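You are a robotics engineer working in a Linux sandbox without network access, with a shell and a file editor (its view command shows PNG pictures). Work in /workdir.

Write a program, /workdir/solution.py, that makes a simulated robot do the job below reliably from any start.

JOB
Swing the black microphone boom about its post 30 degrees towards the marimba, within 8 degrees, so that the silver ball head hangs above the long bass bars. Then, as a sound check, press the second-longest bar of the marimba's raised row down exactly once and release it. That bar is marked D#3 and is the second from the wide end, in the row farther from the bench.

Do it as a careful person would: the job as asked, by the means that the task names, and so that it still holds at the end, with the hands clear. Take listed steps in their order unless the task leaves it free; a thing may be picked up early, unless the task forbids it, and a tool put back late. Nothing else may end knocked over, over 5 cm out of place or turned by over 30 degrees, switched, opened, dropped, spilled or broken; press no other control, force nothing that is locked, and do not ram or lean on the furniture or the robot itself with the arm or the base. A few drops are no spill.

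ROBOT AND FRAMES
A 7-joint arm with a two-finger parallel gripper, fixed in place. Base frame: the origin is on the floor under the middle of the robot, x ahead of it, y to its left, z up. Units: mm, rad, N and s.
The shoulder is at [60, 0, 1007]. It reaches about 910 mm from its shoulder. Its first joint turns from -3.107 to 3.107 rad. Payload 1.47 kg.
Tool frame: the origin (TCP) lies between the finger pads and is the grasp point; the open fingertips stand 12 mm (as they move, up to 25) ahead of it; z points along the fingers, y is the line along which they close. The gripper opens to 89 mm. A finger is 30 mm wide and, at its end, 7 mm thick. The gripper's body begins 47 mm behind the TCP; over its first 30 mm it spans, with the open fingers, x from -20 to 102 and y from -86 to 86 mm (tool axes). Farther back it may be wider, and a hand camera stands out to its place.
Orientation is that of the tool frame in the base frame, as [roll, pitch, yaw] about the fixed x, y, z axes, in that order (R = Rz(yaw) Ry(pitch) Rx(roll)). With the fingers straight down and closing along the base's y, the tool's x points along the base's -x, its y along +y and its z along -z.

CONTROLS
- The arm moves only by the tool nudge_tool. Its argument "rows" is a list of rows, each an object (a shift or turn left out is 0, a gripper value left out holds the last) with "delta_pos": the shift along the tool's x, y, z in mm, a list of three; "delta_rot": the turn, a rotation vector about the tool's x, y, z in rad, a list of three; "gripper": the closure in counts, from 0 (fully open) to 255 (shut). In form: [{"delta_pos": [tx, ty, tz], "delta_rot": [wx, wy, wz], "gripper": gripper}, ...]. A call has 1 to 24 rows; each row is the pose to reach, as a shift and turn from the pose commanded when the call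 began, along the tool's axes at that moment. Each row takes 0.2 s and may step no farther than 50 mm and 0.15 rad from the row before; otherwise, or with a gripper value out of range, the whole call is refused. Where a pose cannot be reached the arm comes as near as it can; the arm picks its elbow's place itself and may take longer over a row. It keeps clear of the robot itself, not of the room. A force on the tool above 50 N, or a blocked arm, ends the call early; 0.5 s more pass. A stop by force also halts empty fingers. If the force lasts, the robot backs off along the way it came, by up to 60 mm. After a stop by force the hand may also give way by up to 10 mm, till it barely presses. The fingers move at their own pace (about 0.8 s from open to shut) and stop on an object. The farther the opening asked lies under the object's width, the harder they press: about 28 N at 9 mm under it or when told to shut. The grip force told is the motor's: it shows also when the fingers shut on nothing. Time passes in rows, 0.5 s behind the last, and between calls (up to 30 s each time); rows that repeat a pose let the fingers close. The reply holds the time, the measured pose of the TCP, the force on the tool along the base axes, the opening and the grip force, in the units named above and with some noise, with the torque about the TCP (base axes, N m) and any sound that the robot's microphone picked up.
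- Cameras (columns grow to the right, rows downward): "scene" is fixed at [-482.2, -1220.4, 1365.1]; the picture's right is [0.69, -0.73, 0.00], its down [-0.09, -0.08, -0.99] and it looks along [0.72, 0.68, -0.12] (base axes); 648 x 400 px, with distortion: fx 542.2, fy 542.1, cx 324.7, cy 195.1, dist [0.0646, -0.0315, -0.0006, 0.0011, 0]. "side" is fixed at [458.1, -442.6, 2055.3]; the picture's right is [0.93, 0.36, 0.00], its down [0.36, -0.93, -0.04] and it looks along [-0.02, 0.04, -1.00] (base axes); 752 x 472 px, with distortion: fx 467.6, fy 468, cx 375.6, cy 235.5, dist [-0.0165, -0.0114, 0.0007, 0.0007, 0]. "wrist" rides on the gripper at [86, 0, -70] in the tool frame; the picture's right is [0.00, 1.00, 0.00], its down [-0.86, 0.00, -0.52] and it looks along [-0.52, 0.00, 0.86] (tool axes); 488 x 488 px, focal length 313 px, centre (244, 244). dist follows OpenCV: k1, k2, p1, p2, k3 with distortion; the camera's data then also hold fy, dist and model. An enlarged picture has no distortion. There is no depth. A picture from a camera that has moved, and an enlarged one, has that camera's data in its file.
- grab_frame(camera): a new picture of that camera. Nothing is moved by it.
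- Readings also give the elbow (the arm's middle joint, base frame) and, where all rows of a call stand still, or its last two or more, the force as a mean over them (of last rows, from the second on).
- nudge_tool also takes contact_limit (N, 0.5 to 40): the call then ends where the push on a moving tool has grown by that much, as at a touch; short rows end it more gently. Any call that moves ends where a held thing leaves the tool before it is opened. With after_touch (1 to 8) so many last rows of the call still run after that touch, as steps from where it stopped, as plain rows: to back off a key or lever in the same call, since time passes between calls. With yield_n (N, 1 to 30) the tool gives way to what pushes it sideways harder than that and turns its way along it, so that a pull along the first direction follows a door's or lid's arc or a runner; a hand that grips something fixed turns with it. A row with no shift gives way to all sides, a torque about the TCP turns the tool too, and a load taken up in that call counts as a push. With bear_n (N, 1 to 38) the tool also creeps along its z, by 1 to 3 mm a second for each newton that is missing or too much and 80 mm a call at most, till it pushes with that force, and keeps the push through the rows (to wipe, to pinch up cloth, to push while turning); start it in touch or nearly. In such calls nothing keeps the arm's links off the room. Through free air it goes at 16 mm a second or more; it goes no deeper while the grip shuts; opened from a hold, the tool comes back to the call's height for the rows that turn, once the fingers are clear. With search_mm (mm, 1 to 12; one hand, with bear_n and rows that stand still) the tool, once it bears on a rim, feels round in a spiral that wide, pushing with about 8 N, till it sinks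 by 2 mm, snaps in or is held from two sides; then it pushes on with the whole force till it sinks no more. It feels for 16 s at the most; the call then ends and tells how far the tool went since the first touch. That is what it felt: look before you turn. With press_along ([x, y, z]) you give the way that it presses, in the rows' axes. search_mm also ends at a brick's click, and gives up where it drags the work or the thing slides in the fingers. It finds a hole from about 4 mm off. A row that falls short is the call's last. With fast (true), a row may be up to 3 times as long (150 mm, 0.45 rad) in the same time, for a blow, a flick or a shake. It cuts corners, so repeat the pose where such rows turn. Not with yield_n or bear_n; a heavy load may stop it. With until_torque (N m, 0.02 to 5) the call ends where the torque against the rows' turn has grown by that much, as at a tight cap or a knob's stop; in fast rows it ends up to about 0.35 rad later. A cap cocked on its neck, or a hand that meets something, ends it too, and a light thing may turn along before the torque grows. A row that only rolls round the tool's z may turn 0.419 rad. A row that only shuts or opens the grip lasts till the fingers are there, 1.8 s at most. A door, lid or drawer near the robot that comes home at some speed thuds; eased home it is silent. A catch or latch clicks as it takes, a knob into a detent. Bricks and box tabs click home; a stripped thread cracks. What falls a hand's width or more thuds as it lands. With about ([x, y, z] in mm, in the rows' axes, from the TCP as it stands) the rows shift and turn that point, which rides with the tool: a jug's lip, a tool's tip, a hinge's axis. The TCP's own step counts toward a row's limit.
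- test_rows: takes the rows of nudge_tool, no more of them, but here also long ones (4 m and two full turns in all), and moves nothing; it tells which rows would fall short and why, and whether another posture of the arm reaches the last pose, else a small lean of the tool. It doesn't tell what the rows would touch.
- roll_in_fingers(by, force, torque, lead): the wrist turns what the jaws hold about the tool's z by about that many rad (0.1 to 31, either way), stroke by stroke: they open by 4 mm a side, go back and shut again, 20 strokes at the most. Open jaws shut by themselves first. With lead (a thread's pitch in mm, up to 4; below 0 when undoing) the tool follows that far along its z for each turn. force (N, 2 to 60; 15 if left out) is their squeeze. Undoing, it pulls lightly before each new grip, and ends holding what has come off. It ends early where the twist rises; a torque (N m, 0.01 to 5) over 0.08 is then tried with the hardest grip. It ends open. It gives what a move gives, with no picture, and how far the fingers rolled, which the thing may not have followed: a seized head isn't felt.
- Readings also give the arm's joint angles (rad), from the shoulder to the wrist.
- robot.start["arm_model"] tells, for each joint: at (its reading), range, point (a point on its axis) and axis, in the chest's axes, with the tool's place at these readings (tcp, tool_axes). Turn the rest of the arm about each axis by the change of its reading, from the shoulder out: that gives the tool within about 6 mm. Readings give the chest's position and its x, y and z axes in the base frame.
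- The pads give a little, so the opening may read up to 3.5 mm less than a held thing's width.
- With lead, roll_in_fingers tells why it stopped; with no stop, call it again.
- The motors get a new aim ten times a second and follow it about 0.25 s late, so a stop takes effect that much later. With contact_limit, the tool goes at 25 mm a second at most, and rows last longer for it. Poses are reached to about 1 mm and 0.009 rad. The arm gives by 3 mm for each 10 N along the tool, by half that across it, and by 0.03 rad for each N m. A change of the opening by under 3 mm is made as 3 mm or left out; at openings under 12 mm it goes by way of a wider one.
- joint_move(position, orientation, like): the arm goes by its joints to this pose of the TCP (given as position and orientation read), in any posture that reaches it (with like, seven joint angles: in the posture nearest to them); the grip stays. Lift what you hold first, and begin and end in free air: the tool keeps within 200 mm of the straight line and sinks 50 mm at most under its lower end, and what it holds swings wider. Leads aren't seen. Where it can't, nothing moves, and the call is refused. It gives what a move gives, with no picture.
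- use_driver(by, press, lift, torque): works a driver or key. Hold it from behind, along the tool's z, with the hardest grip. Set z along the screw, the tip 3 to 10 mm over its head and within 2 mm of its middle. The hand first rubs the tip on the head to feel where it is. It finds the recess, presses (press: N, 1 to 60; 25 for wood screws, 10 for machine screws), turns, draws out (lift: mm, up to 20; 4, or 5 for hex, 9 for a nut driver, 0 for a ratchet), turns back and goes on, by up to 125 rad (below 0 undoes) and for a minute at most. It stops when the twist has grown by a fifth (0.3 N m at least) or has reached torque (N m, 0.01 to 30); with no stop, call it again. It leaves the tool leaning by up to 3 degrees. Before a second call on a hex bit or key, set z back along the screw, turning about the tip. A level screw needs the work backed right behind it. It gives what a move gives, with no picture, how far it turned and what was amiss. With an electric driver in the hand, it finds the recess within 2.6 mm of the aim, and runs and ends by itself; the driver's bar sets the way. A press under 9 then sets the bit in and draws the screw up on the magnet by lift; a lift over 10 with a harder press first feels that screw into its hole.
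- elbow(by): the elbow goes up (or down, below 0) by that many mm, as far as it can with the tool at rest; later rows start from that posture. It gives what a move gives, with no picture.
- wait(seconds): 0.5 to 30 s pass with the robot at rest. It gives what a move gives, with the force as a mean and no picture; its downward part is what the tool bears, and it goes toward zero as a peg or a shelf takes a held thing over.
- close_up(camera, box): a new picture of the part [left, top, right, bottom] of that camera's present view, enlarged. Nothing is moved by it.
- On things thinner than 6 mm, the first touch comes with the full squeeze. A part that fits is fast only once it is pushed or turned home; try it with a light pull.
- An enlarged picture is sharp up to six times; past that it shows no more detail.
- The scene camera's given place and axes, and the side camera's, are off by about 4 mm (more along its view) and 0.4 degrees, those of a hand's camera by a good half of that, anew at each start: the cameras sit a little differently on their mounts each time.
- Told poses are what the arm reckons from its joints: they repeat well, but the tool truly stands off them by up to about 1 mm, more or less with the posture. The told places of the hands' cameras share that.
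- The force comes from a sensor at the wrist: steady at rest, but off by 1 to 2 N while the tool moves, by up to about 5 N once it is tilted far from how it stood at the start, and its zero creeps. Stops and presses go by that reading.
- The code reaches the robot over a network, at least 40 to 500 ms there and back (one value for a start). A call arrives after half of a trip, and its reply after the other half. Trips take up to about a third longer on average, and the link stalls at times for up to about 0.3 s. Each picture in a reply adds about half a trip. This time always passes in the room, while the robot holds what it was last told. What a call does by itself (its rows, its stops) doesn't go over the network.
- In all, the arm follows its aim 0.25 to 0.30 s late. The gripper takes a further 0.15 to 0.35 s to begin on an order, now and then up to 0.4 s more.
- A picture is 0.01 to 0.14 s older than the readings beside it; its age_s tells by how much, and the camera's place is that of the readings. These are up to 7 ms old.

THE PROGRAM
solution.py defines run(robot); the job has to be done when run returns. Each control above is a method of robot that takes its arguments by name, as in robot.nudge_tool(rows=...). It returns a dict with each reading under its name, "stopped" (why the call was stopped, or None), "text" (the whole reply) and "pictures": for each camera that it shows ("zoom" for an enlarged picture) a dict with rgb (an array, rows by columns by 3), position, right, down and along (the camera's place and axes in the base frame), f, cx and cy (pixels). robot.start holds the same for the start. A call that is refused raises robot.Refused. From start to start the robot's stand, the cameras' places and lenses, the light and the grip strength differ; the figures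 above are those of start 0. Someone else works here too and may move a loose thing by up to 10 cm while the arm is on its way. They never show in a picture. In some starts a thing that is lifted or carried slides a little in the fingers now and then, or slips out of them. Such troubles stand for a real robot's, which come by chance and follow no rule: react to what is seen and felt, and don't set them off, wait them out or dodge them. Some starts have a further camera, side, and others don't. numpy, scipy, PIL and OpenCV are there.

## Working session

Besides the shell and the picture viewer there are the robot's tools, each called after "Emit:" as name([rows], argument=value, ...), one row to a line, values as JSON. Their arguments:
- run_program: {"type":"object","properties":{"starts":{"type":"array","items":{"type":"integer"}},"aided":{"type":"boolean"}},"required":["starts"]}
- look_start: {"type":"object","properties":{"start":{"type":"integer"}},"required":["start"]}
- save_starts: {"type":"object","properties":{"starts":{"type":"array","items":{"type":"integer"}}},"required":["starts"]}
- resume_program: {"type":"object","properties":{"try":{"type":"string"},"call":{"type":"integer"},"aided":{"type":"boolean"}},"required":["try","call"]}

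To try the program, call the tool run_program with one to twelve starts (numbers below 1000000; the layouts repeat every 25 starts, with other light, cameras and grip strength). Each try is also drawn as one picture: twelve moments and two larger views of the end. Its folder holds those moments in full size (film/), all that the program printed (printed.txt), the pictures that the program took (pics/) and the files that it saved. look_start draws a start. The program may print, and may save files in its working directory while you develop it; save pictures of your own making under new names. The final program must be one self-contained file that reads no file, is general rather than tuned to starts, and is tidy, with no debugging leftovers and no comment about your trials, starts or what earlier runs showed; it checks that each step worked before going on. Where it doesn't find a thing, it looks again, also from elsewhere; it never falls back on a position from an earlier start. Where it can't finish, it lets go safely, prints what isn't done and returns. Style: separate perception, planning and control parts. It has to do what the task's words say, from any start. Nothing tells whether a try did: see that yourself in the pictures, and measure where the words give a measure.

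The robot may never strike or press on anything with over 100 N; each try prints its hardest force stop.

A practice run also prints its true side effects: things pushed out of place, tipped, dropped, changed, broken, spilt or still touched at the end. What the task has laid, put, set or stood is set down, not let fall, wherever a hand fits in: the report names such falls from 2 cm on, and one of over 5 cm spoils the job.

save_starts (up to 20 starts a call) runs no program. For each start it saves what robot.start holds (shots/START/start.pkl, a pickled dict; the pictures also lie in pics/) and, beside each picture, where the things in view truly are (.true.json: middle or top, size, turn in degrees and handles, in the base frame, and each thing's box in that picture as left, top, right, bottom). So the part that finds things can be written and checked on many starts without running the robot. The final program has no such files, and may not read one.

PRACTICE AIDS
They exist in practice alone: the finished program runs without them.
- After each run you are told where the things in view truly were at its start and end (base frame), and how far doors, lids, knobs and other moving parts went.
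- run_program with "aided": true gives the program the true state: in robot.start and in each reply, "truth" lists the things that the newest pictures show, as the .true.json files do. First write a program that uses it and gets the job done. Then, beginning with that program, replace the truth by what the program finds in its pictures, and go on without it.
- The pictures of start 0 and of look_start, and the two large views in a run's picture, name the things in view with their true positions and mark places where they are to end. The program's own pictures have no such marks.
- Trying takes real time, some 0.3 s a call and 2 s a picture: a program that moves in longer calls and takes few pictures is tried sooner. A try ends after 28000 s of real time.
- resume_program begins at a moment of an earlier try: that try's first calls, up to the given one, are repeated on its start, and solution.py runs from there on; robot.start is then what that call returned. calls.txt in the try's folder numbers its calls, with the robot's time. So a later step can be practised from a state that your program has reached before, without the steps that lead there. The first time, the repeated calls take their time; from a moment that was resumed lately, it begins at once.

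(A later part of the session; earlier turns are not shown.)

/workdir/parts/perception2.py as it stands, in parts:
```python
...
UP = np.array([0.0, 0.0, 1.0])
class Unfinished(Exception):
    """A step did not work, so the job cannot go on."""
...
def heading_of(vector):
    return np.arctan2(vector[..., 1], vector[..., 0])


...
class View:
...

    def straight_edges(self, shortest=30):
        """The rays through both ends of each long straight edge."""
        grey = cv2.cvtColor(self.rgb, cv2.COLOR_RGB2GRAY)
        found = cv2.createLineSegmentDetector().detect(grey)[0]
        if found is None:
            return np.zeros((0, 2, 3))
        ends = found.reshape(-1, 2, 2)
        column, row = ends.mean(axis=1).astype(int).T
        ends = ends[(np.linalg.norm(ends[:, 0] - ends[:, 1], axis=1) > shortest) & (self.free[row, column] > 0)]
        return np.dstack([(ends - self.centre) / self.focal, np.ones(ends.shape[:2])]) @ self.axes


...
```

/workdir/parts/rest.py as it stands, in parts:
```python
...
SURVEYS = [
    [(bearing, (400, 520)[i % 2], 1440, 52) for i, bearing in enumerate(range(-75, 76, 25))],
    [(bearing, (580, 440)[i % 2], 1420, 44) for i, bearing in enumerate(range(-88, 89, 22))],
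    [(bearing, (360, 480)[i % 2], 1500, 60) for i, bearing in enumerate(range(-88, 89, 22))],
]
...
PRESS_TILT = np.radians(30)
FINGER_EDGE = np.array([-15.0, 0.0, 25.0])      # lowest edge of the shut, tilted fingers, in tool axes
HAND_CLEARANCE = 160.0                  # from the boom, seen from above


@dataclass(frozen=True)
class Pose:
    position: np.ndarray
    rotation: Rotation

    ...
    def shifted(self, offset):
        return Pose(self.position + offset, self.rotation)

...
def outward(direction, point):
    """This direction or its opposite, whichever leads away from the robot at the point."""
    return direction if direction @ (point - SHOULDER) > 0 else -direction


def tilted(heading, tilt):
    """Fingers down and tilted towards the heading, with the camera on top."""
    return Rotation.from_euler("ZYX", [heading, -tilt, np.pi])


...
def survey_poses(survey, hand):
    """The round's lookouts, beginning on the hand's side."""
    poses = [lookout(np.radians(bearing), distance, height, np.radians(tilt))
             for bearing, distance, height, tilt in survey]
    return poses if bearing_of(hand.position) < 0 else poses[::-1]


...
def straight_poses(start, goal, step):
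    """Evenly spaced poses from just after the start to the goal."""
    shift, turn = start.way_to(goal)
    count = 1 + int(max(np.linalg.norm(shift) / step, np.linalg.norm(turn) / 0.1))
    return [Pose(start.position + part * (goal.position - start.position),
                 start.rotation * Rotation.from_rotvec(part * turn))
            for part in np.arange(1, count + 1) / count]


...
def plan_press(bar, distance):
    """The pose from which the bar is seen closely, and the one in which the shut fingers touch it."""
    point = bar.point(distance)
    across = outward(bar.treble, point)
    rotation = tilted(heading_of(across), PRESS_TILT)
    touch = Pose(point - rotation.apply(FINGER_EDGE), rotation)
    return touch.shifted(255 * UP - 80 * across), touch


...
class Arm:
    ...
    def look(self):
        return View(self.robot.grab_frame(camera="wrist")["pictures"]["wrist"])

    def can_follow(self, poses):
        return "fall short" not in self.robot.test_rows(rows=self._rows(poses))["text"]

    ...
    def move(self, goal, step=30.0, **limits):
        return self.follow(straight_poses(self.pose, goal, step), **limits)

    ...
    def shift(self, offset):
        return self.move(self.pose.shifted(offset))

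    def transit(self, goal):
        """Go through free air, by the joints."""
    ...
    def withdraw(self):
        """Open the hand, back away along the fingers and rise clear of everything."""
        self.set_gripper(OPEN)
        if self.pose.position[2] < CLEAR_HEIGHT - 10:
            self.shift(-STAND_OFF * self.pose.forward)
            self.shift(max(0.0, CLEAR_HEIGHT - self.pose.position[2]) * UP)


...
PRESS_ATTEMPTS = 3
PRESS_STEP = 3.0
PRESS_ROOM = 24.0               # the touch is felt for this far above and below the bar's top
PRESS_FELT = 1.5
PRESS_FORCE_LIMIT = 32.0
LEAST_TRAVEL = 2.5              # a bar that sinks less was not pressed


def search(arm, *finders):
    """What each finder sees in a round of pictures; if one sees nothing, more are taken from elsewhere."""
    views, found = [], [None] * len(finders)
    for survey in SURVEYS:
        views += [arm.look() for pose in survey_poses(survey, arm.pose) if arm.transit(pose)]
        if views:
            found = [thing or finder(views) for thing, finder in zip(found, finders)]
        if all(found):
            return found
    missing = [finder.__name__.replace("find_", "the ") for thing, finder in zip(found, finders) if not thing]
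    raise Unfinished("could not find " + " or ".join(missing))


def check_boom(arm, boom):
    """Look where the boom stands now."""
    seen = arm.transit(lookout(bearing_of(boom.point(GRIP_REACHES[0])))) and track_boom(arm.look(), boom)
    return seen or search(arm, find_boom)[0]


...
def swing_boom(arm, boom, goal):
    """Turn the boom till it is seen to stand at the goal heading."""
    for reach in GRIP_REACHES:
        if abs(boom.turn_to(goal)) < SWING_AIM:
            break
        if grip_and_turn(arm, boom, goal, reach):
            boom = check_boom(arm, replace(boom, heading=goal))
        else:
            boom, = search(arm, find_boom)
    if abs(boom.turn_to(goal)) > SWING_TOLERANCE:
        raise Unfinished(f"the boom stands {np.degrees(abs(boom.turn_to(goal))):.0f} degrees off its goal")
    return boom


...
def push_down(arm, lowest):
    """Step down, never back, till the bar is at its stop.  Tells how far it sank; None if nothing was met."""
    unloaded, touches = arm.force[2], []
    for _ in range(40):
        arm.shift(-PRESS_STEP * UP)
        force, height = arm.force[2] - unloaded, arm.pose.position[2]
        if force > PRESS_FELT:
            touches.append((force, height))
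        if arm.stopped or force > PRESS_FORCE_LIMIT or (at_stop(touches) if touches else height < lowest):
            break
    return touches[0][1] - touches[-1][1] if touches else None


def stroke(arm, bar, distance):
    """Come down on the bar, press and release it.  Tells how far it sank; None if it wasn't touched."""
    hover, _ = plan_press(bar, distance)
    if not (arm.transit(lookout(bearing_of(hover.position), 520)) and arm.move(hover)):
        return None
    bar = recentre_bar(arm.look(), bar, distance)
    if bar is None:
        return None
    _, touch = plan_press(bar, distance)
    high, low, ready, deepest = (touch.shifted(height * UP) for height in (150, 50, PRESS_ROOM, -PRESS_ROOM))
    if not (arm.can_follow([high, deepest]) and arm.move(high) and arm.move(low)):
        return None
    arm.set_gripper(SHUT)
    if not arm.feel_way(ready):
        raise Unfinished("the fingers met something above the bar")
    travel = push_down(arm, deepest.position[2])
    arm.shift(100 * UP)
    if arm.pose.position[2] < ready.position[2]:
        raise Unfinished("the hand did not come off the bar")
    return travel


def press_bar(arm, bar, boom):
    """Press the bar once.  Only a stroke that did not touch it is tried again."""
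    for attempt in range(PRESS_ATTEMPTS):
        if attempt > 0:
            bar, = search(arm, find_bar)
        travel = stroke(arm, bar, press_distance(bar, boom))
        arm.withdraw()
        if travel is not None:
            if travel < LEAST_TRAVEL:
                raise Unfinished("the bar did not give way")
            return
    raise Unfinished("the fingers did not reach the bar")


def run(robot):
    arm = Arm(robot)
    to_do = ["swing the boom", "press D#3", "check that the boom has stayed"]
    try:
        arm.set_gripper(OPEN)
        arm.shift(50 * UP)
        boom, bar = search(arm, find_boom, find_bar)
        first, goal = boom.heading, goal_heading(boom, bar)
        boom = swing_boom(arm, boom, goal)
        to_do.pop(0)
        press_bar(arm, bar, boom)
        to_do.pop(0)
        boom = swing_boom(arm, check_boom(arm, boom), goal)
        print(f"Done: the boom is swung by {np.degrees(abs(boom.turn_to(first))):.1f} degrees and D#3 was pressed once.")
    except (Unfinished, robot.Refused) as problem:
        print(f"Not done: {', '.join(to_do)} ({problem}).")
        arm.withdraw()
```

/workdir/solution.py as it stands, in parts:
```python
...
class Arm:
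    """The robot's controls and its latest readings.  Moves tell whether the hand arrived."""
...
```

View /workdir/view/a.png

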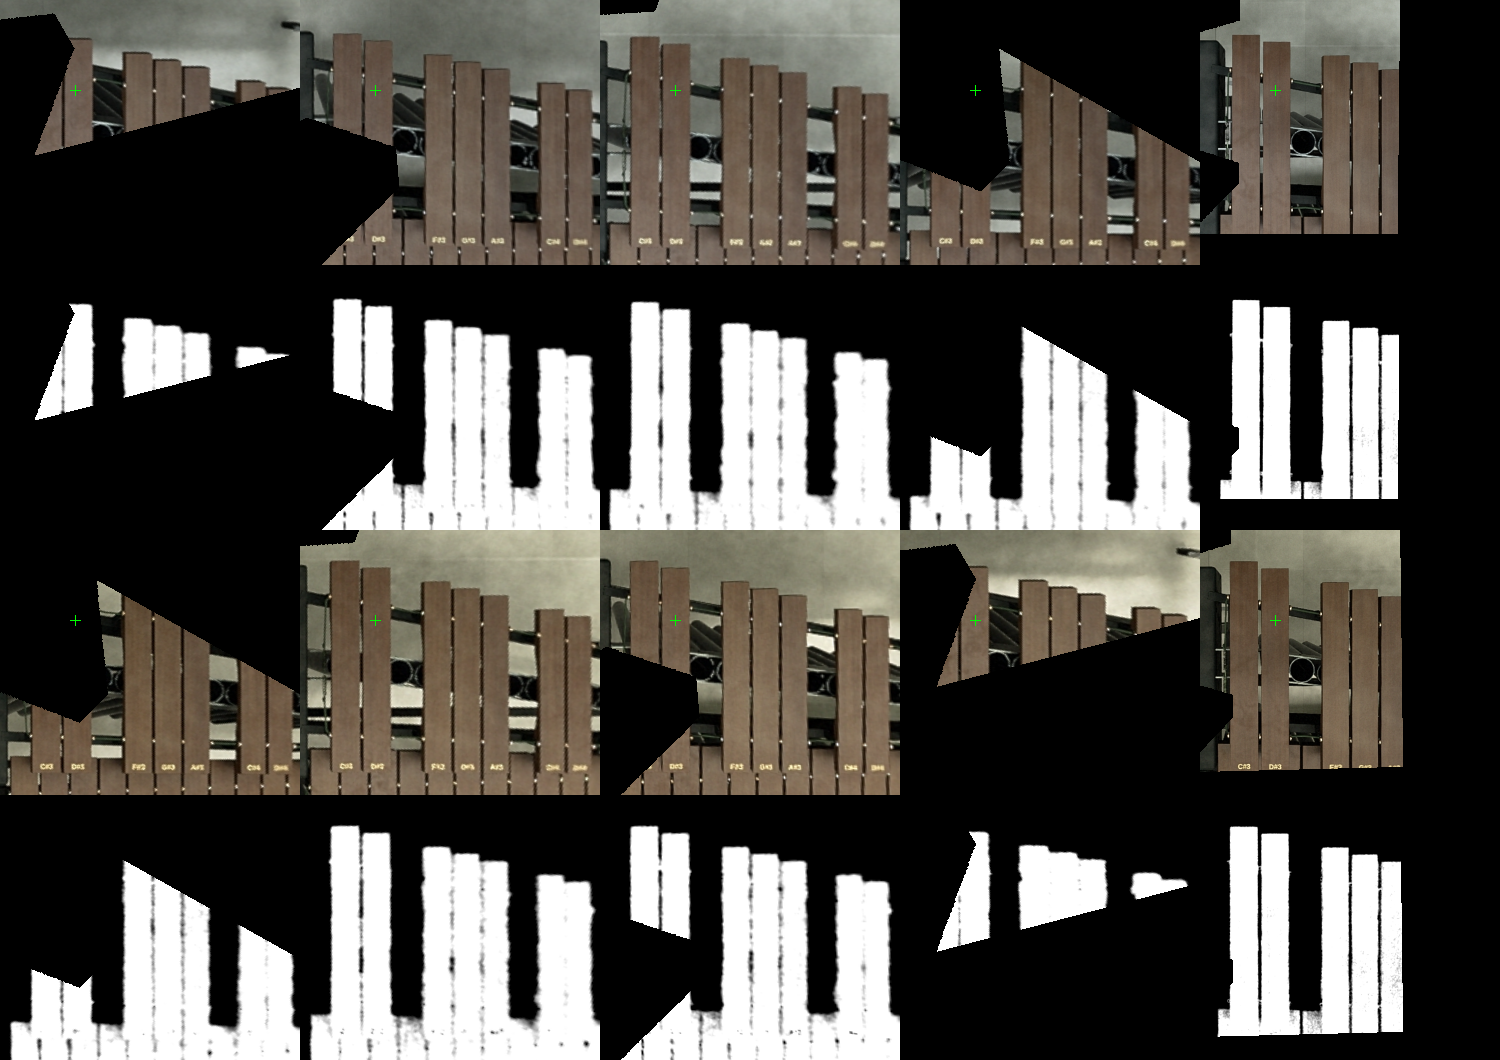

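```bash
cd /workdir && python - <<'EOF'
def edit(path,pairs):
    s=open(path).read()
    for a,b in pairs:
        assert s.count(a)==1,a
        s=s.replace(a,b)
    open(path,'w').write(s)
edit('parts/perception2.py',[
('''    def straight_edges(self, shortest=30):
        """The rays through both ends of each long straight edge."""''','''    def straight_edges(self, shortest=30, most=350):
        """The rays through both ends of each of the longest straight edges."""'''),
('''        column, row = ends.mean(axis=1).astype(int).T
        ends = ends[(np.linalg.norm(ends[:, 0] - ends[:, 1], axis=1) > shortest) & (self.free[row, column] > 0)]
''','''        column, row = np.clip(ends.mean(axis=1).astype(int), 0, np.array(grey.shape[::-1]) - 1).T
        lengths = np.linalg.norm(ends[:, 0] - ends[:, 1], axis=1) * self.free[row, column]
        ends = ends[np.argsort(-lengths)[:min(most, (lengths > shortest).sum())]]
'''),
])
edit('parts/rest.py',[
('''FINGER_EDGE = np.array([-15.0, 0.0, 25.0])      # lowest edge of the shut, tilted fingers, in tool axes
HAND_CLEARANCE = 160.0                  # from the boom, seen from above
''','''HAND_CLEARANCE = 160.0                  # from the boom, seen from above
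CLOSE_LOOK = 390.0                      # the camera's height over the bar

# In tool axes: the hand camera, and the lowest edge of the shut and tilted fingers.
CAMERA = np.array([86.0, 0.0, -70.0])
FINGER_EDGE = np.array([-15.0, 0.0, 25.0])
'''),
('''    """The pose from which the bar is seen closely, and the one in which the shut fingers touch it."""
    point = bar.point(distance)
    across = outward(bar.treble, point)
    rotation = tilted(heading_of(across), PRESS_TILT)
    touch = Pose(point - rotation.apply(FINGER_EDGE), rotation)
    return touch.shifted(255 * UP - 80 * across), touch
''','''    """The pose with the camera right above the place to press, and the one with the shut fingers on it."""
    point = bar.point(distance)
    rotation = tilted(heading_of(outward(bar.treble, point)), PRESS_TILT)
    return (Pose(point + CLOSE_LOOK * UP - rotation.apply(CAMERA), rotation),
            Pose(point - rotation.apply(FINGER_EDGE), rotation))
'''),
('np.linalg.norm(turn) / 0.1))','np.linalg.norm(turn) / 0.08))'),
('CLEAR_HEIGHT - 10:','CLEAR_HEIGHT:'),
('''PRESS_STEP = 3.0
PRESS_ROOM = 24.0               # the touch is felt for this far above and below the bar's top
PRESS_FELT = 1.5
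''','''FEEL_RANGE = 55.0               # the bar is felt for this far above and below where it was seen
FEEL_STEP = 5.0
FELT_FORCE = 1.5
PRESS_STEP = 3.0
'''),
('''LEAST_TRAVEL = 2.5              # a bar that sinks less was not pressed
''','''LEAST_TRAVEL = 2.5              # a bar that sinks less was not pressed

FINDERS = {"boom": find_boom, "bar": find_bar}
'''),
('''def search(arm, *finders):
    """What each finder sees in a round of pictures; if one sees nothing, more are taken from elsewhere."""
    views, found = [], [None] * len(finders)
    for survey in SURVEYS:
        views += [arm.look() for pose in survey_poses(survey, arm.pose) if arm.transit(pose)]
        if views:
            found = [thing or finder(views) for thing, finder in zip(found, finders)]
        if all(found):
            return found
    missing = [finder.__name__.replace("find_", "the ") for thing, finder in zip(found, finders) if not thing]
    raise Unfinished("could not find " + " or ".join(missing))
''','''def search(arm, *names):
    """The named things, from a round of pictures; while one is missing, more are taken from elsewhere."""
    views, found = [], dict.fromkeys(names)
    for survey in SURVEYS:
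        views += [arm.look() for pose in survey_poses(survey, arm.pose) if arm.transit(pose)]
        if views:
            found = {name: thing or FINDERS[name](views) for name, thing in found.items()}
        if all(found.values()):
            return found
    raise Unfinished("could not find the " + " or the ".join(name for name in names if not found[name]))
'''),
('search(arm, find_boom)[0]','search(arm, "boom")["boom"]'),
('boom, = search(arm, find_boom)','boom = search(arm, "boom")["boom"]'),
('bar, = search(arm, find_bar)','bar = search(arm, "bar")["bar"]'),
('boom, bar = search(arm, find_boom, find_bar)','boom, bar = search(arm, "boom", "bar").values()'),
('''    for _ in range(40):
        arm.shift(-PRESS_STEP * UP)
''','''    for _ in range(45):
        arm.shift(-(PRESS_STEP if touches else FEEL_STEP) * UP)
'''),
('force > PRESS_FELT','force > FELT_FORCE'),
('''    high, low, ready, deepest = (touch.shifted(height * UP) for height in (150, 50, PRESS_ROOM, -PRESS_ROOM))
    if not (arm.can_follow([high, deepest]) and arm.move(high) and arm.move(low)):
        return None
''','''    high, ready, deepest = (touch.shifted(height * UP) for height in (2 * FEEL_RANGE, FEEL_RANGE, -FEEL_RANGE))
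    if not (arm.can_follow([high, deepest]) and arm.move(high)):
        return None
'''),
('''    arm.shift(100 * UP)
    if arm.pose.position[2] < ready.position[2]:
''','''    arm.shift(3 * FEEL_RANGE * UP)
    if arm.pose.position[2] < ready.position[2]:
'''),
])
EOF
cat parts/perception2.py parts/rest.py > parts/main.py
cat > parts/h1.py <<'EOF'


# ---- harness: later survey rounds, wrong swings, a missed stroke
_run = run
def run(robot):
    global SURVEYS, plan_swing, recentre_bar
    SURVEYS[:] = SURVEYS[1:] if robot.start["joint angles"][6] > 0 else SURVEYS[2:]
    for name, f in list(FINDERS.items()):
        def g(views, f=f):
            r = f(views); print(len(views), r); return r
        FINDERS[name] = g
    errors = [np.radians(12), np.radians(-6), np.radians(5), 0]
    _plan = plan_swing
    plan_swing = lambda boom, goal, reach: _plan(boom, goal + errors.pop(0), reach)
    _rec = recentre_bar; n = []
    def recentre_bar(view, bar, distance):
        n.append(1)
        return None if len(n) == 1 else _rec(view, bar, distance)
    _run(robot)
EOF
cat parts/main.py parts/h1.py > solution.py; python -c "import solution"
```

```text
(no output)
```

Emit:
run_program(starts=[237,226,104,302])

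```text
start 237: the program ran to its end; ended at 257 s after 132 calls; force stops 0; side effects: none; picture: runs/011_start237/film.png
truly, at the start (base frame, mm): microphone boom middle [332.0, -828.0, 1115.0], turned to 25.0 degrees (shut 0.0, open 100.0); bass d sharp bar middle [775.0, -196.0, 862.0], slid to -0.0 (shut 0.0, open 5.0); boom extension middle [420.0, -331.0, 1116.0], slid to -0.0 (shut 0.0, open 200.0); boom clutch middle [407.0, -408.0, 1116.0], turned to 0.0 degrees (shut 0.0, open 90.0); ball-head microphone middle [411.0, -160.0, 1095.0], turned to 40.0 degrees (shut 0.0, open 70.0); microphone wing nut middle [467.0, -195.0, 1116.0], turned to -0.0 degrees (shut 0.0, open 90.0)
truly, at the end (base frame, mm): microphone boom middle [365.0, -843.0, 1115.0], turned to 53.9 degrees (shut 0.0, open 100.0); bass d sharp bar middle [775.0, -196.0, 862.0], slid to -0.0 (shut 0.0, open 5.0); boom clutch middle [634.0, -511.0, 1116.0], turned to 0.0 degrees (shut 0.0, open 90.0)
truly, parts that move: microphone boom turns from 0 (shut) to 100 (open) degrees: 25 at the start, 24.4 to 59.8 on the way, 53.9 at the end; bass d sharp bar slides from 0 (shut) to 5 (open) mm: -0 at the start, -0 to 5 on the way, -0 at the end; boom extension slides from 0 (shut) to 200 (open) mm: -0 at the start, -0 to -0 on the way, 0 at the end; boom clutch turns from 0 (shut) to 90 (open) degrees: 0 at the start, 0 to 0 on the way, 0 at the end; ball-head microphone turns from 0 (shut) to 70 (open) degrees: 40 at the start, 40 to 40.1 on the way, 40.1 at the end; microphone wing nut turns from 0 (shut) to 90 (open) degrees: -0 at the start, -0 to -0 on the way, -0 at the end; bass c bar slides from 0 (shut) to 5 (open) mm: 0 at the start, 0 to 0 on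 the way, 0 at the end; tuner power key slides from 0 (shut) to 2 (open) mm: -0 at the start, -0 to -0 on the way, -0 at the end
9 Boom(hinge=array([ 316.53354251, -896.34190831, 1110.3898573 ]), heading=np.float64(1.3961742868448832))
9 Bar(end=array([769.23495051,   7.08793137, 861.        ]), inward=array([-0.00354373, -0.99999372,  0.        ]), treble=array([ 0.99999372, -0.00354373,  0.        ]), length=np.float64(380.0), pitch=np.float64(59.0))
9 Bar(end=array([767.63536491,   6.61065041, 863.        ]), inward=array([-0.00104075, -0.99999946,  0.        ]), treble=array([ 0.99999946, -0.00104075,  0.        ]), length=np.float64(384.0), pitch=np.float64(58.0))
Done: the boom is swung by 29.1 degrees and D#3 was pressed once.

start 226: the program ran to its end; ended at 203 s after 127 calls; force stops 0; side effects: none; picture: runs/011_start226/film.png
truly, at the start (base frame, mm): microphone boom middle [821.0, -421.0, 1115.0], turned to 25.0 degrees (shut 0.0, open 100.0); bass d sharp bar middle [687.0, 339.0, 862.0], slid to -0.0 (shut 0.0, open 5.0); ball-head microphone middle [403.0, 106.0, 1095.0], turned to 40.0 degrees (shut 0.0, open 70.0); microphone wing nut middle [468.0, 122.0, 1116.0], turned to -0.0 degrees (shut 0.0, open 90.0); boom extension middle [531.0, -8.0, 1116.0], slid to -0.0 (shut 0.0, open 200.0); boom clutch middle [576.0, -71.0, 1116.0], turned to 0.0 degrees (shut 0.0, open 90.0)
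truly, at the end (base frame, mm): microphone boom middle [856.0, -408.0, 1115.0], turned to 54.4 degrees (shut 0.0, open 100.0); bass d sharp bar middle [687.0, 339.0, 862.0], slid to -0.0 (shut 0.0, open 5.0); boom clutch middle [814.0, 17.0, 1116.0], turned to 0.0 degrees (shut 0.0, open 90.0)
truly, parts that move: microphone boom turns from 0 (shut) to 100 (open) degrees: 25 at the start, 24.5 to 60.6 on the way, 54.4 at the end; bass d sharp bar slides from 0 (shut) to 5 (open) mm: -0 at the start, -0 to 5 on the way, -0 at the end; ball-head microphone turns from 0 (shut) to 70 (open) degrees: 40 at the start, 40 to 40.1 on the way, 40.1 at the end; microphone wing nut turns from 0 (shut) to 90 (open) degrees: -0 at the start, -0 to -0 on the way, -0 at the end; boom extension slides from 0 (shut) to 200 (open) mm: -0 at the start, -0 to -0 on the way, 0 at the end; boom clutch turns from 0 (shut) to 90 (open) degrees: 0 at the start, 0 to 0 on the way, 0 at the end; bass c bar slides from 0 (shut) to 5 (open) mm: 0 at the start, 0 to 0 on the way, 0 at the end; tuner power key slides from 0 (shut) to 2 (open) mm: -0 at the start, -0 to -0 on the way, -0 at the end
9 Boom(hinge=array([ 874.74766701, -489.96558587, 1105.37322347]), heading=np.float64(2.1852145721105543))
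9 Bar(end=array([549.20785603, 486.08113388, 856.        ]), inward=array([ 0.71232954, -0.70184515, -0.        ]), treble=array([0.70184515, 0.71232954, 0.        ]), length=np.float64(384.0), pitch=np.float64(60.0))
9 Bar(end=array([550.62412753, 487.10094251, 852.        ]), inward=array([ 0.70885129, -0.70535796, -0.        ]), treble=array([0.70535796, 0.70885129, 0.        ]), length=np.float64(388.0), pitch=np.float64(60.0))
Done: the boom is swung by 29.3 degrees and D#3 was pressed once.

start 104: the program ran to its end; ended at 207 s after 130 calls; force stops 0; side effects: none; picture: runs/011_start104/film.png
truly, at the start (base frame, mm): microphone boom middle [821.0, -421.0, 1115.0], turned to 25.0 degrees (shut 0.0, open 100.0); bass d sharp bar middle [687.0, 339.0, 862.0], slid to -0.0 (shut 0.0, open 5.0)
truly, at the end (base frame, mm): microphone boom middle [856.0, -408.0, 1115.0], turned to 54.6 degrees (shut 0.0, open 100.0); bass d sharp bar middle [687.0, 339.0, 862.0], slid to -0.0 (shut 0.0, open 5.0); boom clutch middle [815.0, 17.0, 1116.0], turned to 0.0 degrees (shut 0.0, open 90.0)
truly, parts that move: microphone boom turns from 0 (shut) to 100 (open) degrees: 25 at the start, 24.8 to 60.7 on the way, 54.6 at the end; bass d sharp bar slides from 0 (shut) to 5 (open) mm: -0 at the start, -0 to 5 on the way, -0 at the end; boom clutch turns from 0 (shut) to 90 (open) degrees: 0 at the start, 0 to 0 on the way, 0 at the end; boom extension slides from 0 (shut) to 200 (open) mm: -0 at the start, -0 to -0 on the way, 0 at the end; microphone wing nut turns from 0 (shut) to 90 (open) degrees: -0 at the start, -0 to -0 on the way, -0 at the end; ball-head microphone turns from 0 (shut) to 70 (open) degrees: 40 at the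 start, 40 to 40.1 on the way, 40.1 at the end; bass c bar slides from 0 (shut) to 5 (open) mm: 0 at the start, 0 to 0 on the way, 0 at the end; tuner power key slides from 0 (shut) to 2 (open) mm: -0 at the start, -0 to -0 on the way, -0 at the end
9 Boom(hinge=array([ 864.57899356, -481.52734087, 1113.85463423]), heading=np.float64(2.1857430602801498))
9 Bar(end=array([543.43404493, 481.77198888, 866.        ]), inward=array([ 0.70343472, -0.71075987, -0.        ]), treble=array([0.71075987, 0.70343472, 0.        ]), length=np.float64(380.0), pitch=np.float64(60.0))
9 Bar(end=array([541.96523365, 482.08869482, 862.        ]), inward=array([ 0.70631052, -0.70790214, -0.        ]), treble=array([0.70790214, 0.70631052, 0.        ]), length=np.float64(386.0), pitch=np.float64(59.0))
Done: the boom is swung by 29.9 degrees and D#3 was pressed once.

start 302: the program ran to its end; ended at 214 s after 132 calls; force stops 0; side effects: none; picture: runs/011_start302/film.png
truly, at the start (base frame, mm): microphone boom middle [232.0, -778.0, 1115.0], turned to 25.0 degrees (shut 0.0, open 100.0); bass d sharp bar middle [675.0, -146.0, 862.0], slid to -0.0 (shut 0.0, open 5.0); boom extension middle [320.0, -281.0, 1116.0], slid to -0.0 (shut 0.0, open 200.0); boom clutch middle [307.0, -358.0, 1116.0], turned to 0.0 degrees (shut 0.0, open 90.0); microphone wing nut middle [367.0, -145.0, 1116.0], turned to -0.0 degrees (shut 0.0, open 90.0); ball-head microphone middle [311.0, -110.0, 1095.0], turned to 40.0 degrees (shut 0.0, open 70.0)
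truly, at the end (base frame, mm): microphone boom middle [267.0, -795.0, 1115.0], turned to 55.3 degrees (shut 0.0, open 100.0); bass d sharp bar middle [675.0, -146.0, 862.0], slid to 0.0 (shut 0.0, open 5.0); boom clutch middle [543.0, -469.0, 1116.0], turned to 0.0 degrees (shut 0.0, open 90.0); boom extension middle [593.0, -410.0, 1116.0], slid to 0.0 (shut 0.0, open 200.0)
truly, parts that move: microphone boom turns from 0 (shut) to 100 (open) degrees: 25 at the start, 25 to 61.2 on the way, 55.3 at the end; bass d sharp bar slides from 0 (shut) to 5 (open) mm: -0 at the start, -0 to 5 on the way, 0 at the end; boom extension slides from 0 (shut) to 200 (open) mm: -0 at the start, -0 to -0 on the way, 0 at the end; boom clutch turns from 0 (shut) to 90 (open) degrees: 0 at the start, 0 to 0 on the way, 0 at the end; microphone wing nut turns from 0 (shut) to 90 (open) degrees: -0 at the start, -0 to -0 on the way, -0 at the end; ball-head microphone turns from 0 (shut) to 70 (open) degrees: 40 at the start, 40 to 40.1 on the way, 40.1 at the end; bass c bar slides from 0 (shut) to 5 (open) mm: 0 at the start, 0 to 0 on the way, 0 at the end; tuner power key slides from 0 (shut) to 2 (open) mm: -0 at the start, -0 to -0 on the way, -0 at the end
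9 Boom(hinge=array([ 220.93792874, -847.83503317, 1118.43844669]), heading=np.float64(1.3958778785571961))
9 Bar(end=array([672.73080163,  58.93966564, 870.        ]), inward=array([-0.0011134 , -0.99999938,  0.        ]), treble=array([ 0.99999938, -0.0011134 ,  0.        ]), length=np.float64(386.0), pitch=np.float64(59.0))
9 Bar(end=array([672.92566155,  59.1999917 , 868.        ]), inward=array([ 6.21564498e-05, -9.99999998e-01, -0.00000000e+00]), treble=array([9.99999998e-01, 6.21564498e-05, 0.00000000e+00]), length=np.float64(424.0), pitch=np.float64(59.0))
Done: the boom is swung by 30.2 degrees and D#3 was pressed once.
```

```bash
cd /workdir && cat > parts/h2.py <<'EOF'


# ---- harness: injected faults
_run = run
def run(robot):
    global plan_swing, plan_press
    x = robot.start["position"][0]
    trace = []
    _read = Arm._read
    def read(self, reply):
        _read(self, reply)
        if self.stopped: print("stopped", reply["stopped"], self.force)
        trace.extend((round(t["now"], 1), round(float(self.force[2]))) for t in reply.get("truth", []) if "sharp" in t["name"] and self.pose.position[2] < 1100)
    Arm._read = read
    if x < 200:
        shifts = [np.array([0, 0, 60.]), np.array([0, 0, -55.]), np.zeros(3), np.zeros(3)]
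        _plan = plan_swing
        plan_swing = lambda boom, goal, reach: _plan(replace(boom, hinge=boom.hinge + shifts.pop(0)), goal, reach)
    elif x < 270:
        _press = plan_press; n = []
        def plan_press(bar, distance):
            n.append(1); hover, touch = _press(bar, distance)
            return hover, touch.shifted(80 * UP) if len(n) <= 2 else touch
    else:
        FINDERS["bar"] = lambda views: None
    _run(robot)
    print(trace)
EOF
cat parts/main.py parts/h2.py > solution.py; python -c "import solution"
```

```text
(no output)
```

Emit:
run_program(starts=[0,1,2], aided=true)

```text
start 0: the program ran to its end; ended at 164 s after 118 calls; force stops 0; side effects: none; picture: runs/012_start0/film.png
truly, at the start (base frame, mm): microphone boom middle [282.0, -778.0, 1115.0], turned to 25.0 degrees (shut 0.0, open 100.0); bass d sharp bar middle [725.0, -146.0, 862.0], slid to -0.0 (shut 0.0, open 5.0); boom clutch middle [357.0, -358.0, 1116.0], turned to 0.0 degrees (shut 0.0, open 90.0); boom extension middle [370.0, -281.0, 1116.0], slid to -0.0 (shut 0.0, open 200.0); ball-head microphone middle [361.0, -110.0, 1095.0], turned to 40.0 degrees (shut 0.0, open 70.0); microphone wing nut middle [417.0, -145.0, 1116.0], turned to -0.0 degrees (shut 0.0, open 90.0)
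truly, at the end (base frame, mm): microphone boom middle [316.0, -794.0, 1115.0], turned to 54.7 degrees (shut 0.0, open 100.0); bass d sharp bar middle [725.0, -146.0, 862.0], slid to -0.0 (shut 0.0, open 5.0); boom clutch middle [589.0, -466.0, 1116.0], turned to 0.0 degrees (shut 0.0, open 90.0); boom extension middle [639.0, -406.0, 1116.0], slid to 0.0 (shut 0.0, open 200.0)
truly, parts that move: microphone boom turns from 0 (shut) to 100 (open) degrees: 25 at the start, 25 to 54.7 on the way, 54.7 at the end; bass d sharp bar slides from 0 (shut) to 5 (open) mm: -0 at the start, -0 to 5 on the way, -0 at the end; boom clutch turns from 0 (shut) to 90 (open) degrees: 0 at the start, 0 to 0 on the way, 0 at the end; boom extension slides from 0 (shut) to 200 (open) mm: -0 at the start, -0 to -0 on the way, 0 at the end; ball-head microphone turns from 0 (shut) to 70 (open) degrees: 40 at the start, 40 to 40 on the way, 40 at the end; microphone wing nut turns from 0 (shut) to 90 (open) degrees: -0 at the start, -0 to -0 on the way, -0 at the end; tuner power key slides from 0 (shut) to 2 (open) mm: -0 at the start, -0 to -0 on the way, -0 at the end; tuner pitch dial turns from -45 (shut) to 45 (open) degrees: 45 at the start, 45 to 45 on the way, 45 at the end
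stopped stopped in row 11: the force on the tool changed by as much as was asked; the commanded pose now lies on the row's line, as far along as the tool got [0.3 0.2 0.2]
Done: the boom is swung by 29.9 degrees and D#3 was pressed once.
[(-0.0, 0), (-0.0, 0), (-0.0, 0), (-0.0, 0), (-0.0, 0), (-0.0, 0), (0.0, 0), (-0.0, 0), (-0.0, 0), (-0.0, 0), (-0.0, 0), (-0.0, 0), (0.0, 0), (-0.0, 0), (-0.0, 0), (-0.0, 0), (-0.0, 0), (-0.0, 0), (0.0, 0), (-0.0, 0), (-0.0, 0), (-0.0, 0), (-0.0, 0), (-0.0, 0), (-0.0, 0), (0.0, 0), (-0.0, 0), (-0.0, 0), (-0.0, 0), (-0.0, 0), (-0.0, 0), (-0.0, 0), (0.0, 0), (-0.0, 0), (-0.0, 0), (-0.0, 0), (-0.0, 0), (-0.0, 0), (-0.0, 0), (0.0, 0), (-0.0, 0), (-0.0, 0), (-0.0, 0), (-0.0, 0), (-0.0, 0), (-0.0, 0), (0.0, 0), (-0.0, 0), (-0.0, 0), (-0.0, 0), (-0.0, 0), (-0.0, 0), (-0.0, 0), (0.0, 0), (-0.0, 0), (-0.0, 0), (-0.0, 0), (-0.0, 0), (-0.0, 0), (-0.0, 0), (0.0, 0), (-0.0, 0), (-0.0, 0), (-0.0, 0), (-0.0, 0), (-0.0, 0), (-0.0, 0), (0.0, 0), (-0.0, 0), (-0.0, 0), (-0.0, 0), (-0.0, 0), (-0.0, 0), (-0.0, 0), (0.0, 0), (-0.0, 0), (-0.0, 0), (-0.0, 0), (-0.0, 0), (-0.0, 0), (-0.0, 0), (0.0, 0), (-0.0, 0), (-0.0, 0), (-0.0, 0), (-0.0, 0), (-0.0, 0), (-0.0, 0), (0.0, 0), (-0.0, 0), (-0.0, 0), (-0.0, 0), (-0.0, 0), (-0.0, 0), (-0.0, 0), (0.0, 0), (-0.0, 0), (-0.0, 0), (0.9, 4), (-0.0, 4), (-0.0, 4), (-0.0, 4), (0.0, 4), (-0.0, 4), (-0.0, 4), (1.4, 6), (-0.0, 6), (-0.0, 6), (-0.0, 6), (0.0, 6), (-0.0, 6), (-0.0, 6), (2.2, 9), (-0.0, 9), (-0.0, 9), (-0.0, 9), (0.0, 9), (-0.0, 9), (-0.0, 9), (2.5, 10), (-0.0, 10), (-0.0, 10), (-0.0, 10), (0.0, 10), (-0.0, 10), (-0.0, 10), (3.4, 14), (-0.0, 14), (-0.0, 14), (-0.0, 14), (0.0, 14), (-0.0, 14), (-0.0, 14), (4.0, 16), (-0.0, 16), (-0.0, 16), (-0.0, 16), (0.0, 16), (-0.0, 16), (-0.0, 16), (4.8, 19), (-0.0, 19), (-0.0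, 19), (-0.0, 19), (0.0, 19), (-0.0, 19), (-0.0, 19), (5.0, 22), (-0.0, 22), (-0.0, 22), (-0.0, 22), (0.0, 22), (-0.0, 22), (-0.0, 22), (5.0, 25), (-0.0, 25), (-0.0, 25), (-0.0, 25), (0.0, 25), (-0.0, 25), (-0.0, 25), (5.0, 29), (-0.0, 29), (-0.0, 29), (-0.0, 29), (0.0, 29), (-0.0, 29), (-0.0, 29), (-0.0, 0), (-0.0, 0), (-0.0, 0), (-0.0, 0), (0.0, 0), (-0.0, 0), (-0.0, 0), (-0.0, 0), (-0.0, 0), (-0.0, 0), (0.0, 0), (-0.0, 0)]

start 1: the program ran to its end; ended at 153 s after 117 calls; force stops 0; side effects: none; picture: runs/012_start1/film.png
truly, at the start (base frame, mm): microphone boom middle [821.0, -421.0, 1115.0], turned to 25.0 degrees (shut 0.0, open 100.0); bass d sharp bar middle [687.0, 339.0, 862.0], slid to -0.0 (shut 0.0, open 5.0); boom extension middle [531.0, -8.0, 1116.0], slid to -0.0 (shut 0.0, open 200.0); boom clutch middle [576.0, -71.0, 1116.0], turned to 0.0 degrees (shut 0.0, open 90.0); ball-head microphone middle [403.0, 107.0, 1095.0], turned to 40.0 degrees (shut 0.0, open 70.0); microphone wing nut middle [468.0, 122.0, 1116.0], turned to -0.0 degrees (shut 0.0, open 90.0)
truly, at the end (base frame, mm): microphone boom middle [857.0, -408.0, 1115.0], turned to 55.4 degrees (shut 0.0, open 100.0); bass d sharp bar middle [687.0, 339.0, 862.0], slid to -0.0 (shut 0.0, open 5.0); boom clutch middle [822.0, 18.0, 1116.0], turned to 0.0 degrees (shut 0.0, open 90.0)
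truly, parts that move: microphone boom turns from 0 (shut) to 100 (open) degrees: 25 at the start, 25 to 55.4 on the way, 55.4 at the end; bass d sharp bar slides from 0 (shut) to 5 (open) mm: -0 at the start, -0 to 5 on the way, -0 at the end; boom extension slides from 0 (shut) to 200 (open) mm: -0 at the start, -0 to -0 on the way, 0 at the end; boom clutch turns from 0 (shut) to 90 (open) degrees: 0 at the start, 0 to 0 on the way, 0 at the end; ball-head microphone turns from 0 (shut) to 70 (open) degrees: 40 at the start, 40 to 40 on the way, 40 at the end; microphone wing nut turns from 0 (shut) to 90 (open) degrees: -0 at the start, -0 to -0 on the way, -0 at the end; bass c bar slides from 0 (shut) to 5 (open) mm: 0 at the start, 0 to 0 on the way, 0 at the end; tuner power key slides from 0 (shut) to 2 (open) mm: -0 at the start, -0 to -0 on the way, -0 at the end
 (-0.0, 0), (-0.0, 0), (-0.0, 0), (-0.0, 0), (-0.0, 0), (0.0, 0), (-0.0, 0), (-0.0, 0), (-0.0, 0), (-0.0, 0), (-0.0, 0), (-0.0, 0), (0.0, 0), (-0.0, 0), (-0.0, 0), (-0.0, 0), (-0.0, 0), (-0.0, 0), (-0.0, 0), (0.0, 0), (-0.0, 0), (-0.0, 0), (-0.0, 0), (-0.0, 0), (-0.0, 0), (0.0, 0), (-0.0, 0), (-0.0, 1), (-0.0, 1), (-0.0, 1), (-0.0, 1), (0.0, 1), (-0.0, 1), (-0.0, 0), (-0.0, 0), (-0.0, 0), (-0.0, 0), (0.0, 0), (-0.0, 0), (-0.0, 0), (-0.0, 0), (-0.0, 0), (-0.0, 0), (0.0, 0), (-0.0, 0), (-0.0, 0), (-0.0, 1), (-0.0, 1), (-0.0, 1), (-0.0, 1), (0.0, 1), (-0.0, 1), (-0.0, 1), (-0.0, 0), (-0.0, 0), (-0.0, 0), (-0.0, 0), (0.0, 0), (-0.0, 0), (-0.0, 0), (-0.0, 0), (-0.0, 0), (-0.0, 0), (-0.0, 0), (0.0, 0), (-0.0, 0), (-0.0, 0), (-0.0, 0), (-0.0, 0), (-0.0, 0), (-0.0, 0), (0.0, 0), (-0.0, 0), (-0.0, 0), (-0.0, 0), (-0.0, 0), (-0.0, 0), (-0.0, 0), (0.0, 0), (-0.0, 0), (-0.0, 0), (-0.0, 0), (-0.0, 0), (-0.0, 0),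 (-0.0, 0), (0.0, 0), (-0.0, 0), (-0.0, 0), (-0.0, 0), (-0.0, 0), (-0.0, 0), (-0.0, 0), (0.0, 0), (-0.0, 0), (-0.0, 0), (-0.0, 0), (-0.0, 0), (-0.0, 0), (-0.0, 0), (0.0, 0), (-0.0, 0), (-0.0, 0), (-0.0, 0), (-0.0, 0), (-0.0, 0), (-0.0, 0), (0.0, 0), (-0.0, 0), (-0.0, 0), (-0.0, 0), (-0.0, 0), (-0.0, 0), (-0.0, 0), (0.0, 0), (-0.0, 0), (-0.0, 0), (-0.0, 0), (-0.0, 0), (-0.0, 0), (-0.0, 0), (0.0, 0), (-0.0, 0), (-0.0, 0), (-0.0, 1), (-0.0, 1), (-0.0, 1), (-0.0, 1), (0.0, 1), (-0.0, 1), (-0.0, 1), (-0.0, 0), (-0.0, 0), (-0.0, 0), (-0.0, 0), (0.0, 0), (-0.0, 0), (-0.0, 0), (-0.0, 1), (-0.0, 1), (-0.0, 1), (-0.0, 1), (0.0, 1), (-0.0, 1), (-0.0, 1), (0.4, 2), (-0.0, 2), (-0.0, 2), (-0.0, 2), (0.0, 2), (-0.0, 2), (-0.0, 2), (1.7, 7), (-0.0, 7), (-0.0, 7), (-0.0, 7), (0.0, 7), (-0.0, 7), (-0.0, 7), (2.3, 10), (-0.0, 10), (-0.0, 10), (-0.0, 10), (0.0, 10), (-0.0, 10), (-0.0, 10), (2.8, 12), (-0.0, 12), (-0.0, 12), (-0.0, 12), (0.0, 12), (-0.0, 12), (-0.0, 12), (3.5, 14), (-0.0, 14), (-0.0, 14), (-0.0, 14), (0.0, 14), (-0.0, 14), (-0.0, 14), (4.2, 17), (-0.0, 17), (-0.0, 17), (-0.0, 17), (0.0, 17), (-0.0, 17), (-0.0, 17), (4.8, 20), (-0.0, 20), (-0.0, 20), (-0.0, 20), (0.0, 20), (-0.0, 20), (-0.0, 20), (5.0, 22), (-0.0, 22), (-0.0, 22), (-0.0, 22), (0.0, 22), (-0.0, 22), (-0.0, 22), (5.0, 26), (-0.0, 26), (-0.0, 26), (-0.0, 26), (0.0, 26), (-0.0, 26), (-0.0, 26), (5.0, 29), (-0.0, 29), (-0.0, 29), (-0.0, 29), (0.0, 29), (-0.0, 29), (-0.0, 29), (-0.0, 0), (-0.0, 0), (-0.0, 0), (-0.0, 0), (0.0, 0), (-0.0, 0), (-0.0, 0), (-0.0, 0), (-0.0, 0), (-0.0, 0), (0.0, 0), (-0.0, 0)]

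start 2: the program ran to its end; ended at 55 s after 53 calls; force stops 0; side effects: none; picture: runs/012_start2/film.png
truly, at the start (base frame, mm): microphone boom middle [232.0, -778.0, 1115.0], turned to 25.0 degrees (shut 0.0, open 100.0); bass d sharp bar middle [675.0, -146.0, 862.0], slid to -0.0 (shut 0.0, open 5.0); microphone wing nut middle [367.0, -145.0, 1116.0], turned to -0.0 degrees (shut 0.0, open 90.0); ball-head microphone middle [311.0, -110.0, 1095.0], turned to 40.0 degrees (shut 0.0, open 70.0); boom extension middle [320.0, -281.0, 1116.0], slid to -0.0 (shut 0.0, open 200.0); boom clutch middle [307.0, -358.0, 1116.0], turned to 0.0 degrees (shut 0.0, open 90.0)
truly, at the end (base frame, mm): microphone boom middle [232.0, -778.0, 1115.0], turned to 25.0 degrees (shut 0.0, open 100.0); bass d sharp bar middle [675.0, -146.0, 862.0], slid to -0.0 (shut 0.0, open 5.0)
truly, parts that move: microphone boom turns from 0 (shut) to 100 (open) degrees: 25 at the start, 25 to 25 on the way, 25 at the end; bass d sharp bar slides from 0 (shut) to 5 (open) mm: -0 at the start, -0 to -0 on the way, -0 at the end; microphone wing nut turns from 0 (shut) to 90 (open) degrees: -0 at the start, -0 to -0 on the way, -0 at the end; ball-head microphone turns from 0 (shut) to 70 (open) degrees: 40 at the start, 40 to 40 on the way, 40 at the end; boom extension slides from 0 (shut) to 200 (open) mm: -0 at the start, -0 to -0 on the way, -0 at the end; boom clutch turns from 0 (shut) to 90 (open) degrees: 0 at the start, 0 to 0 on the way, 0 at the end
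Not done: swing the boom, press D#3, check that the boom has stayed (could not find the bar).
[]
```

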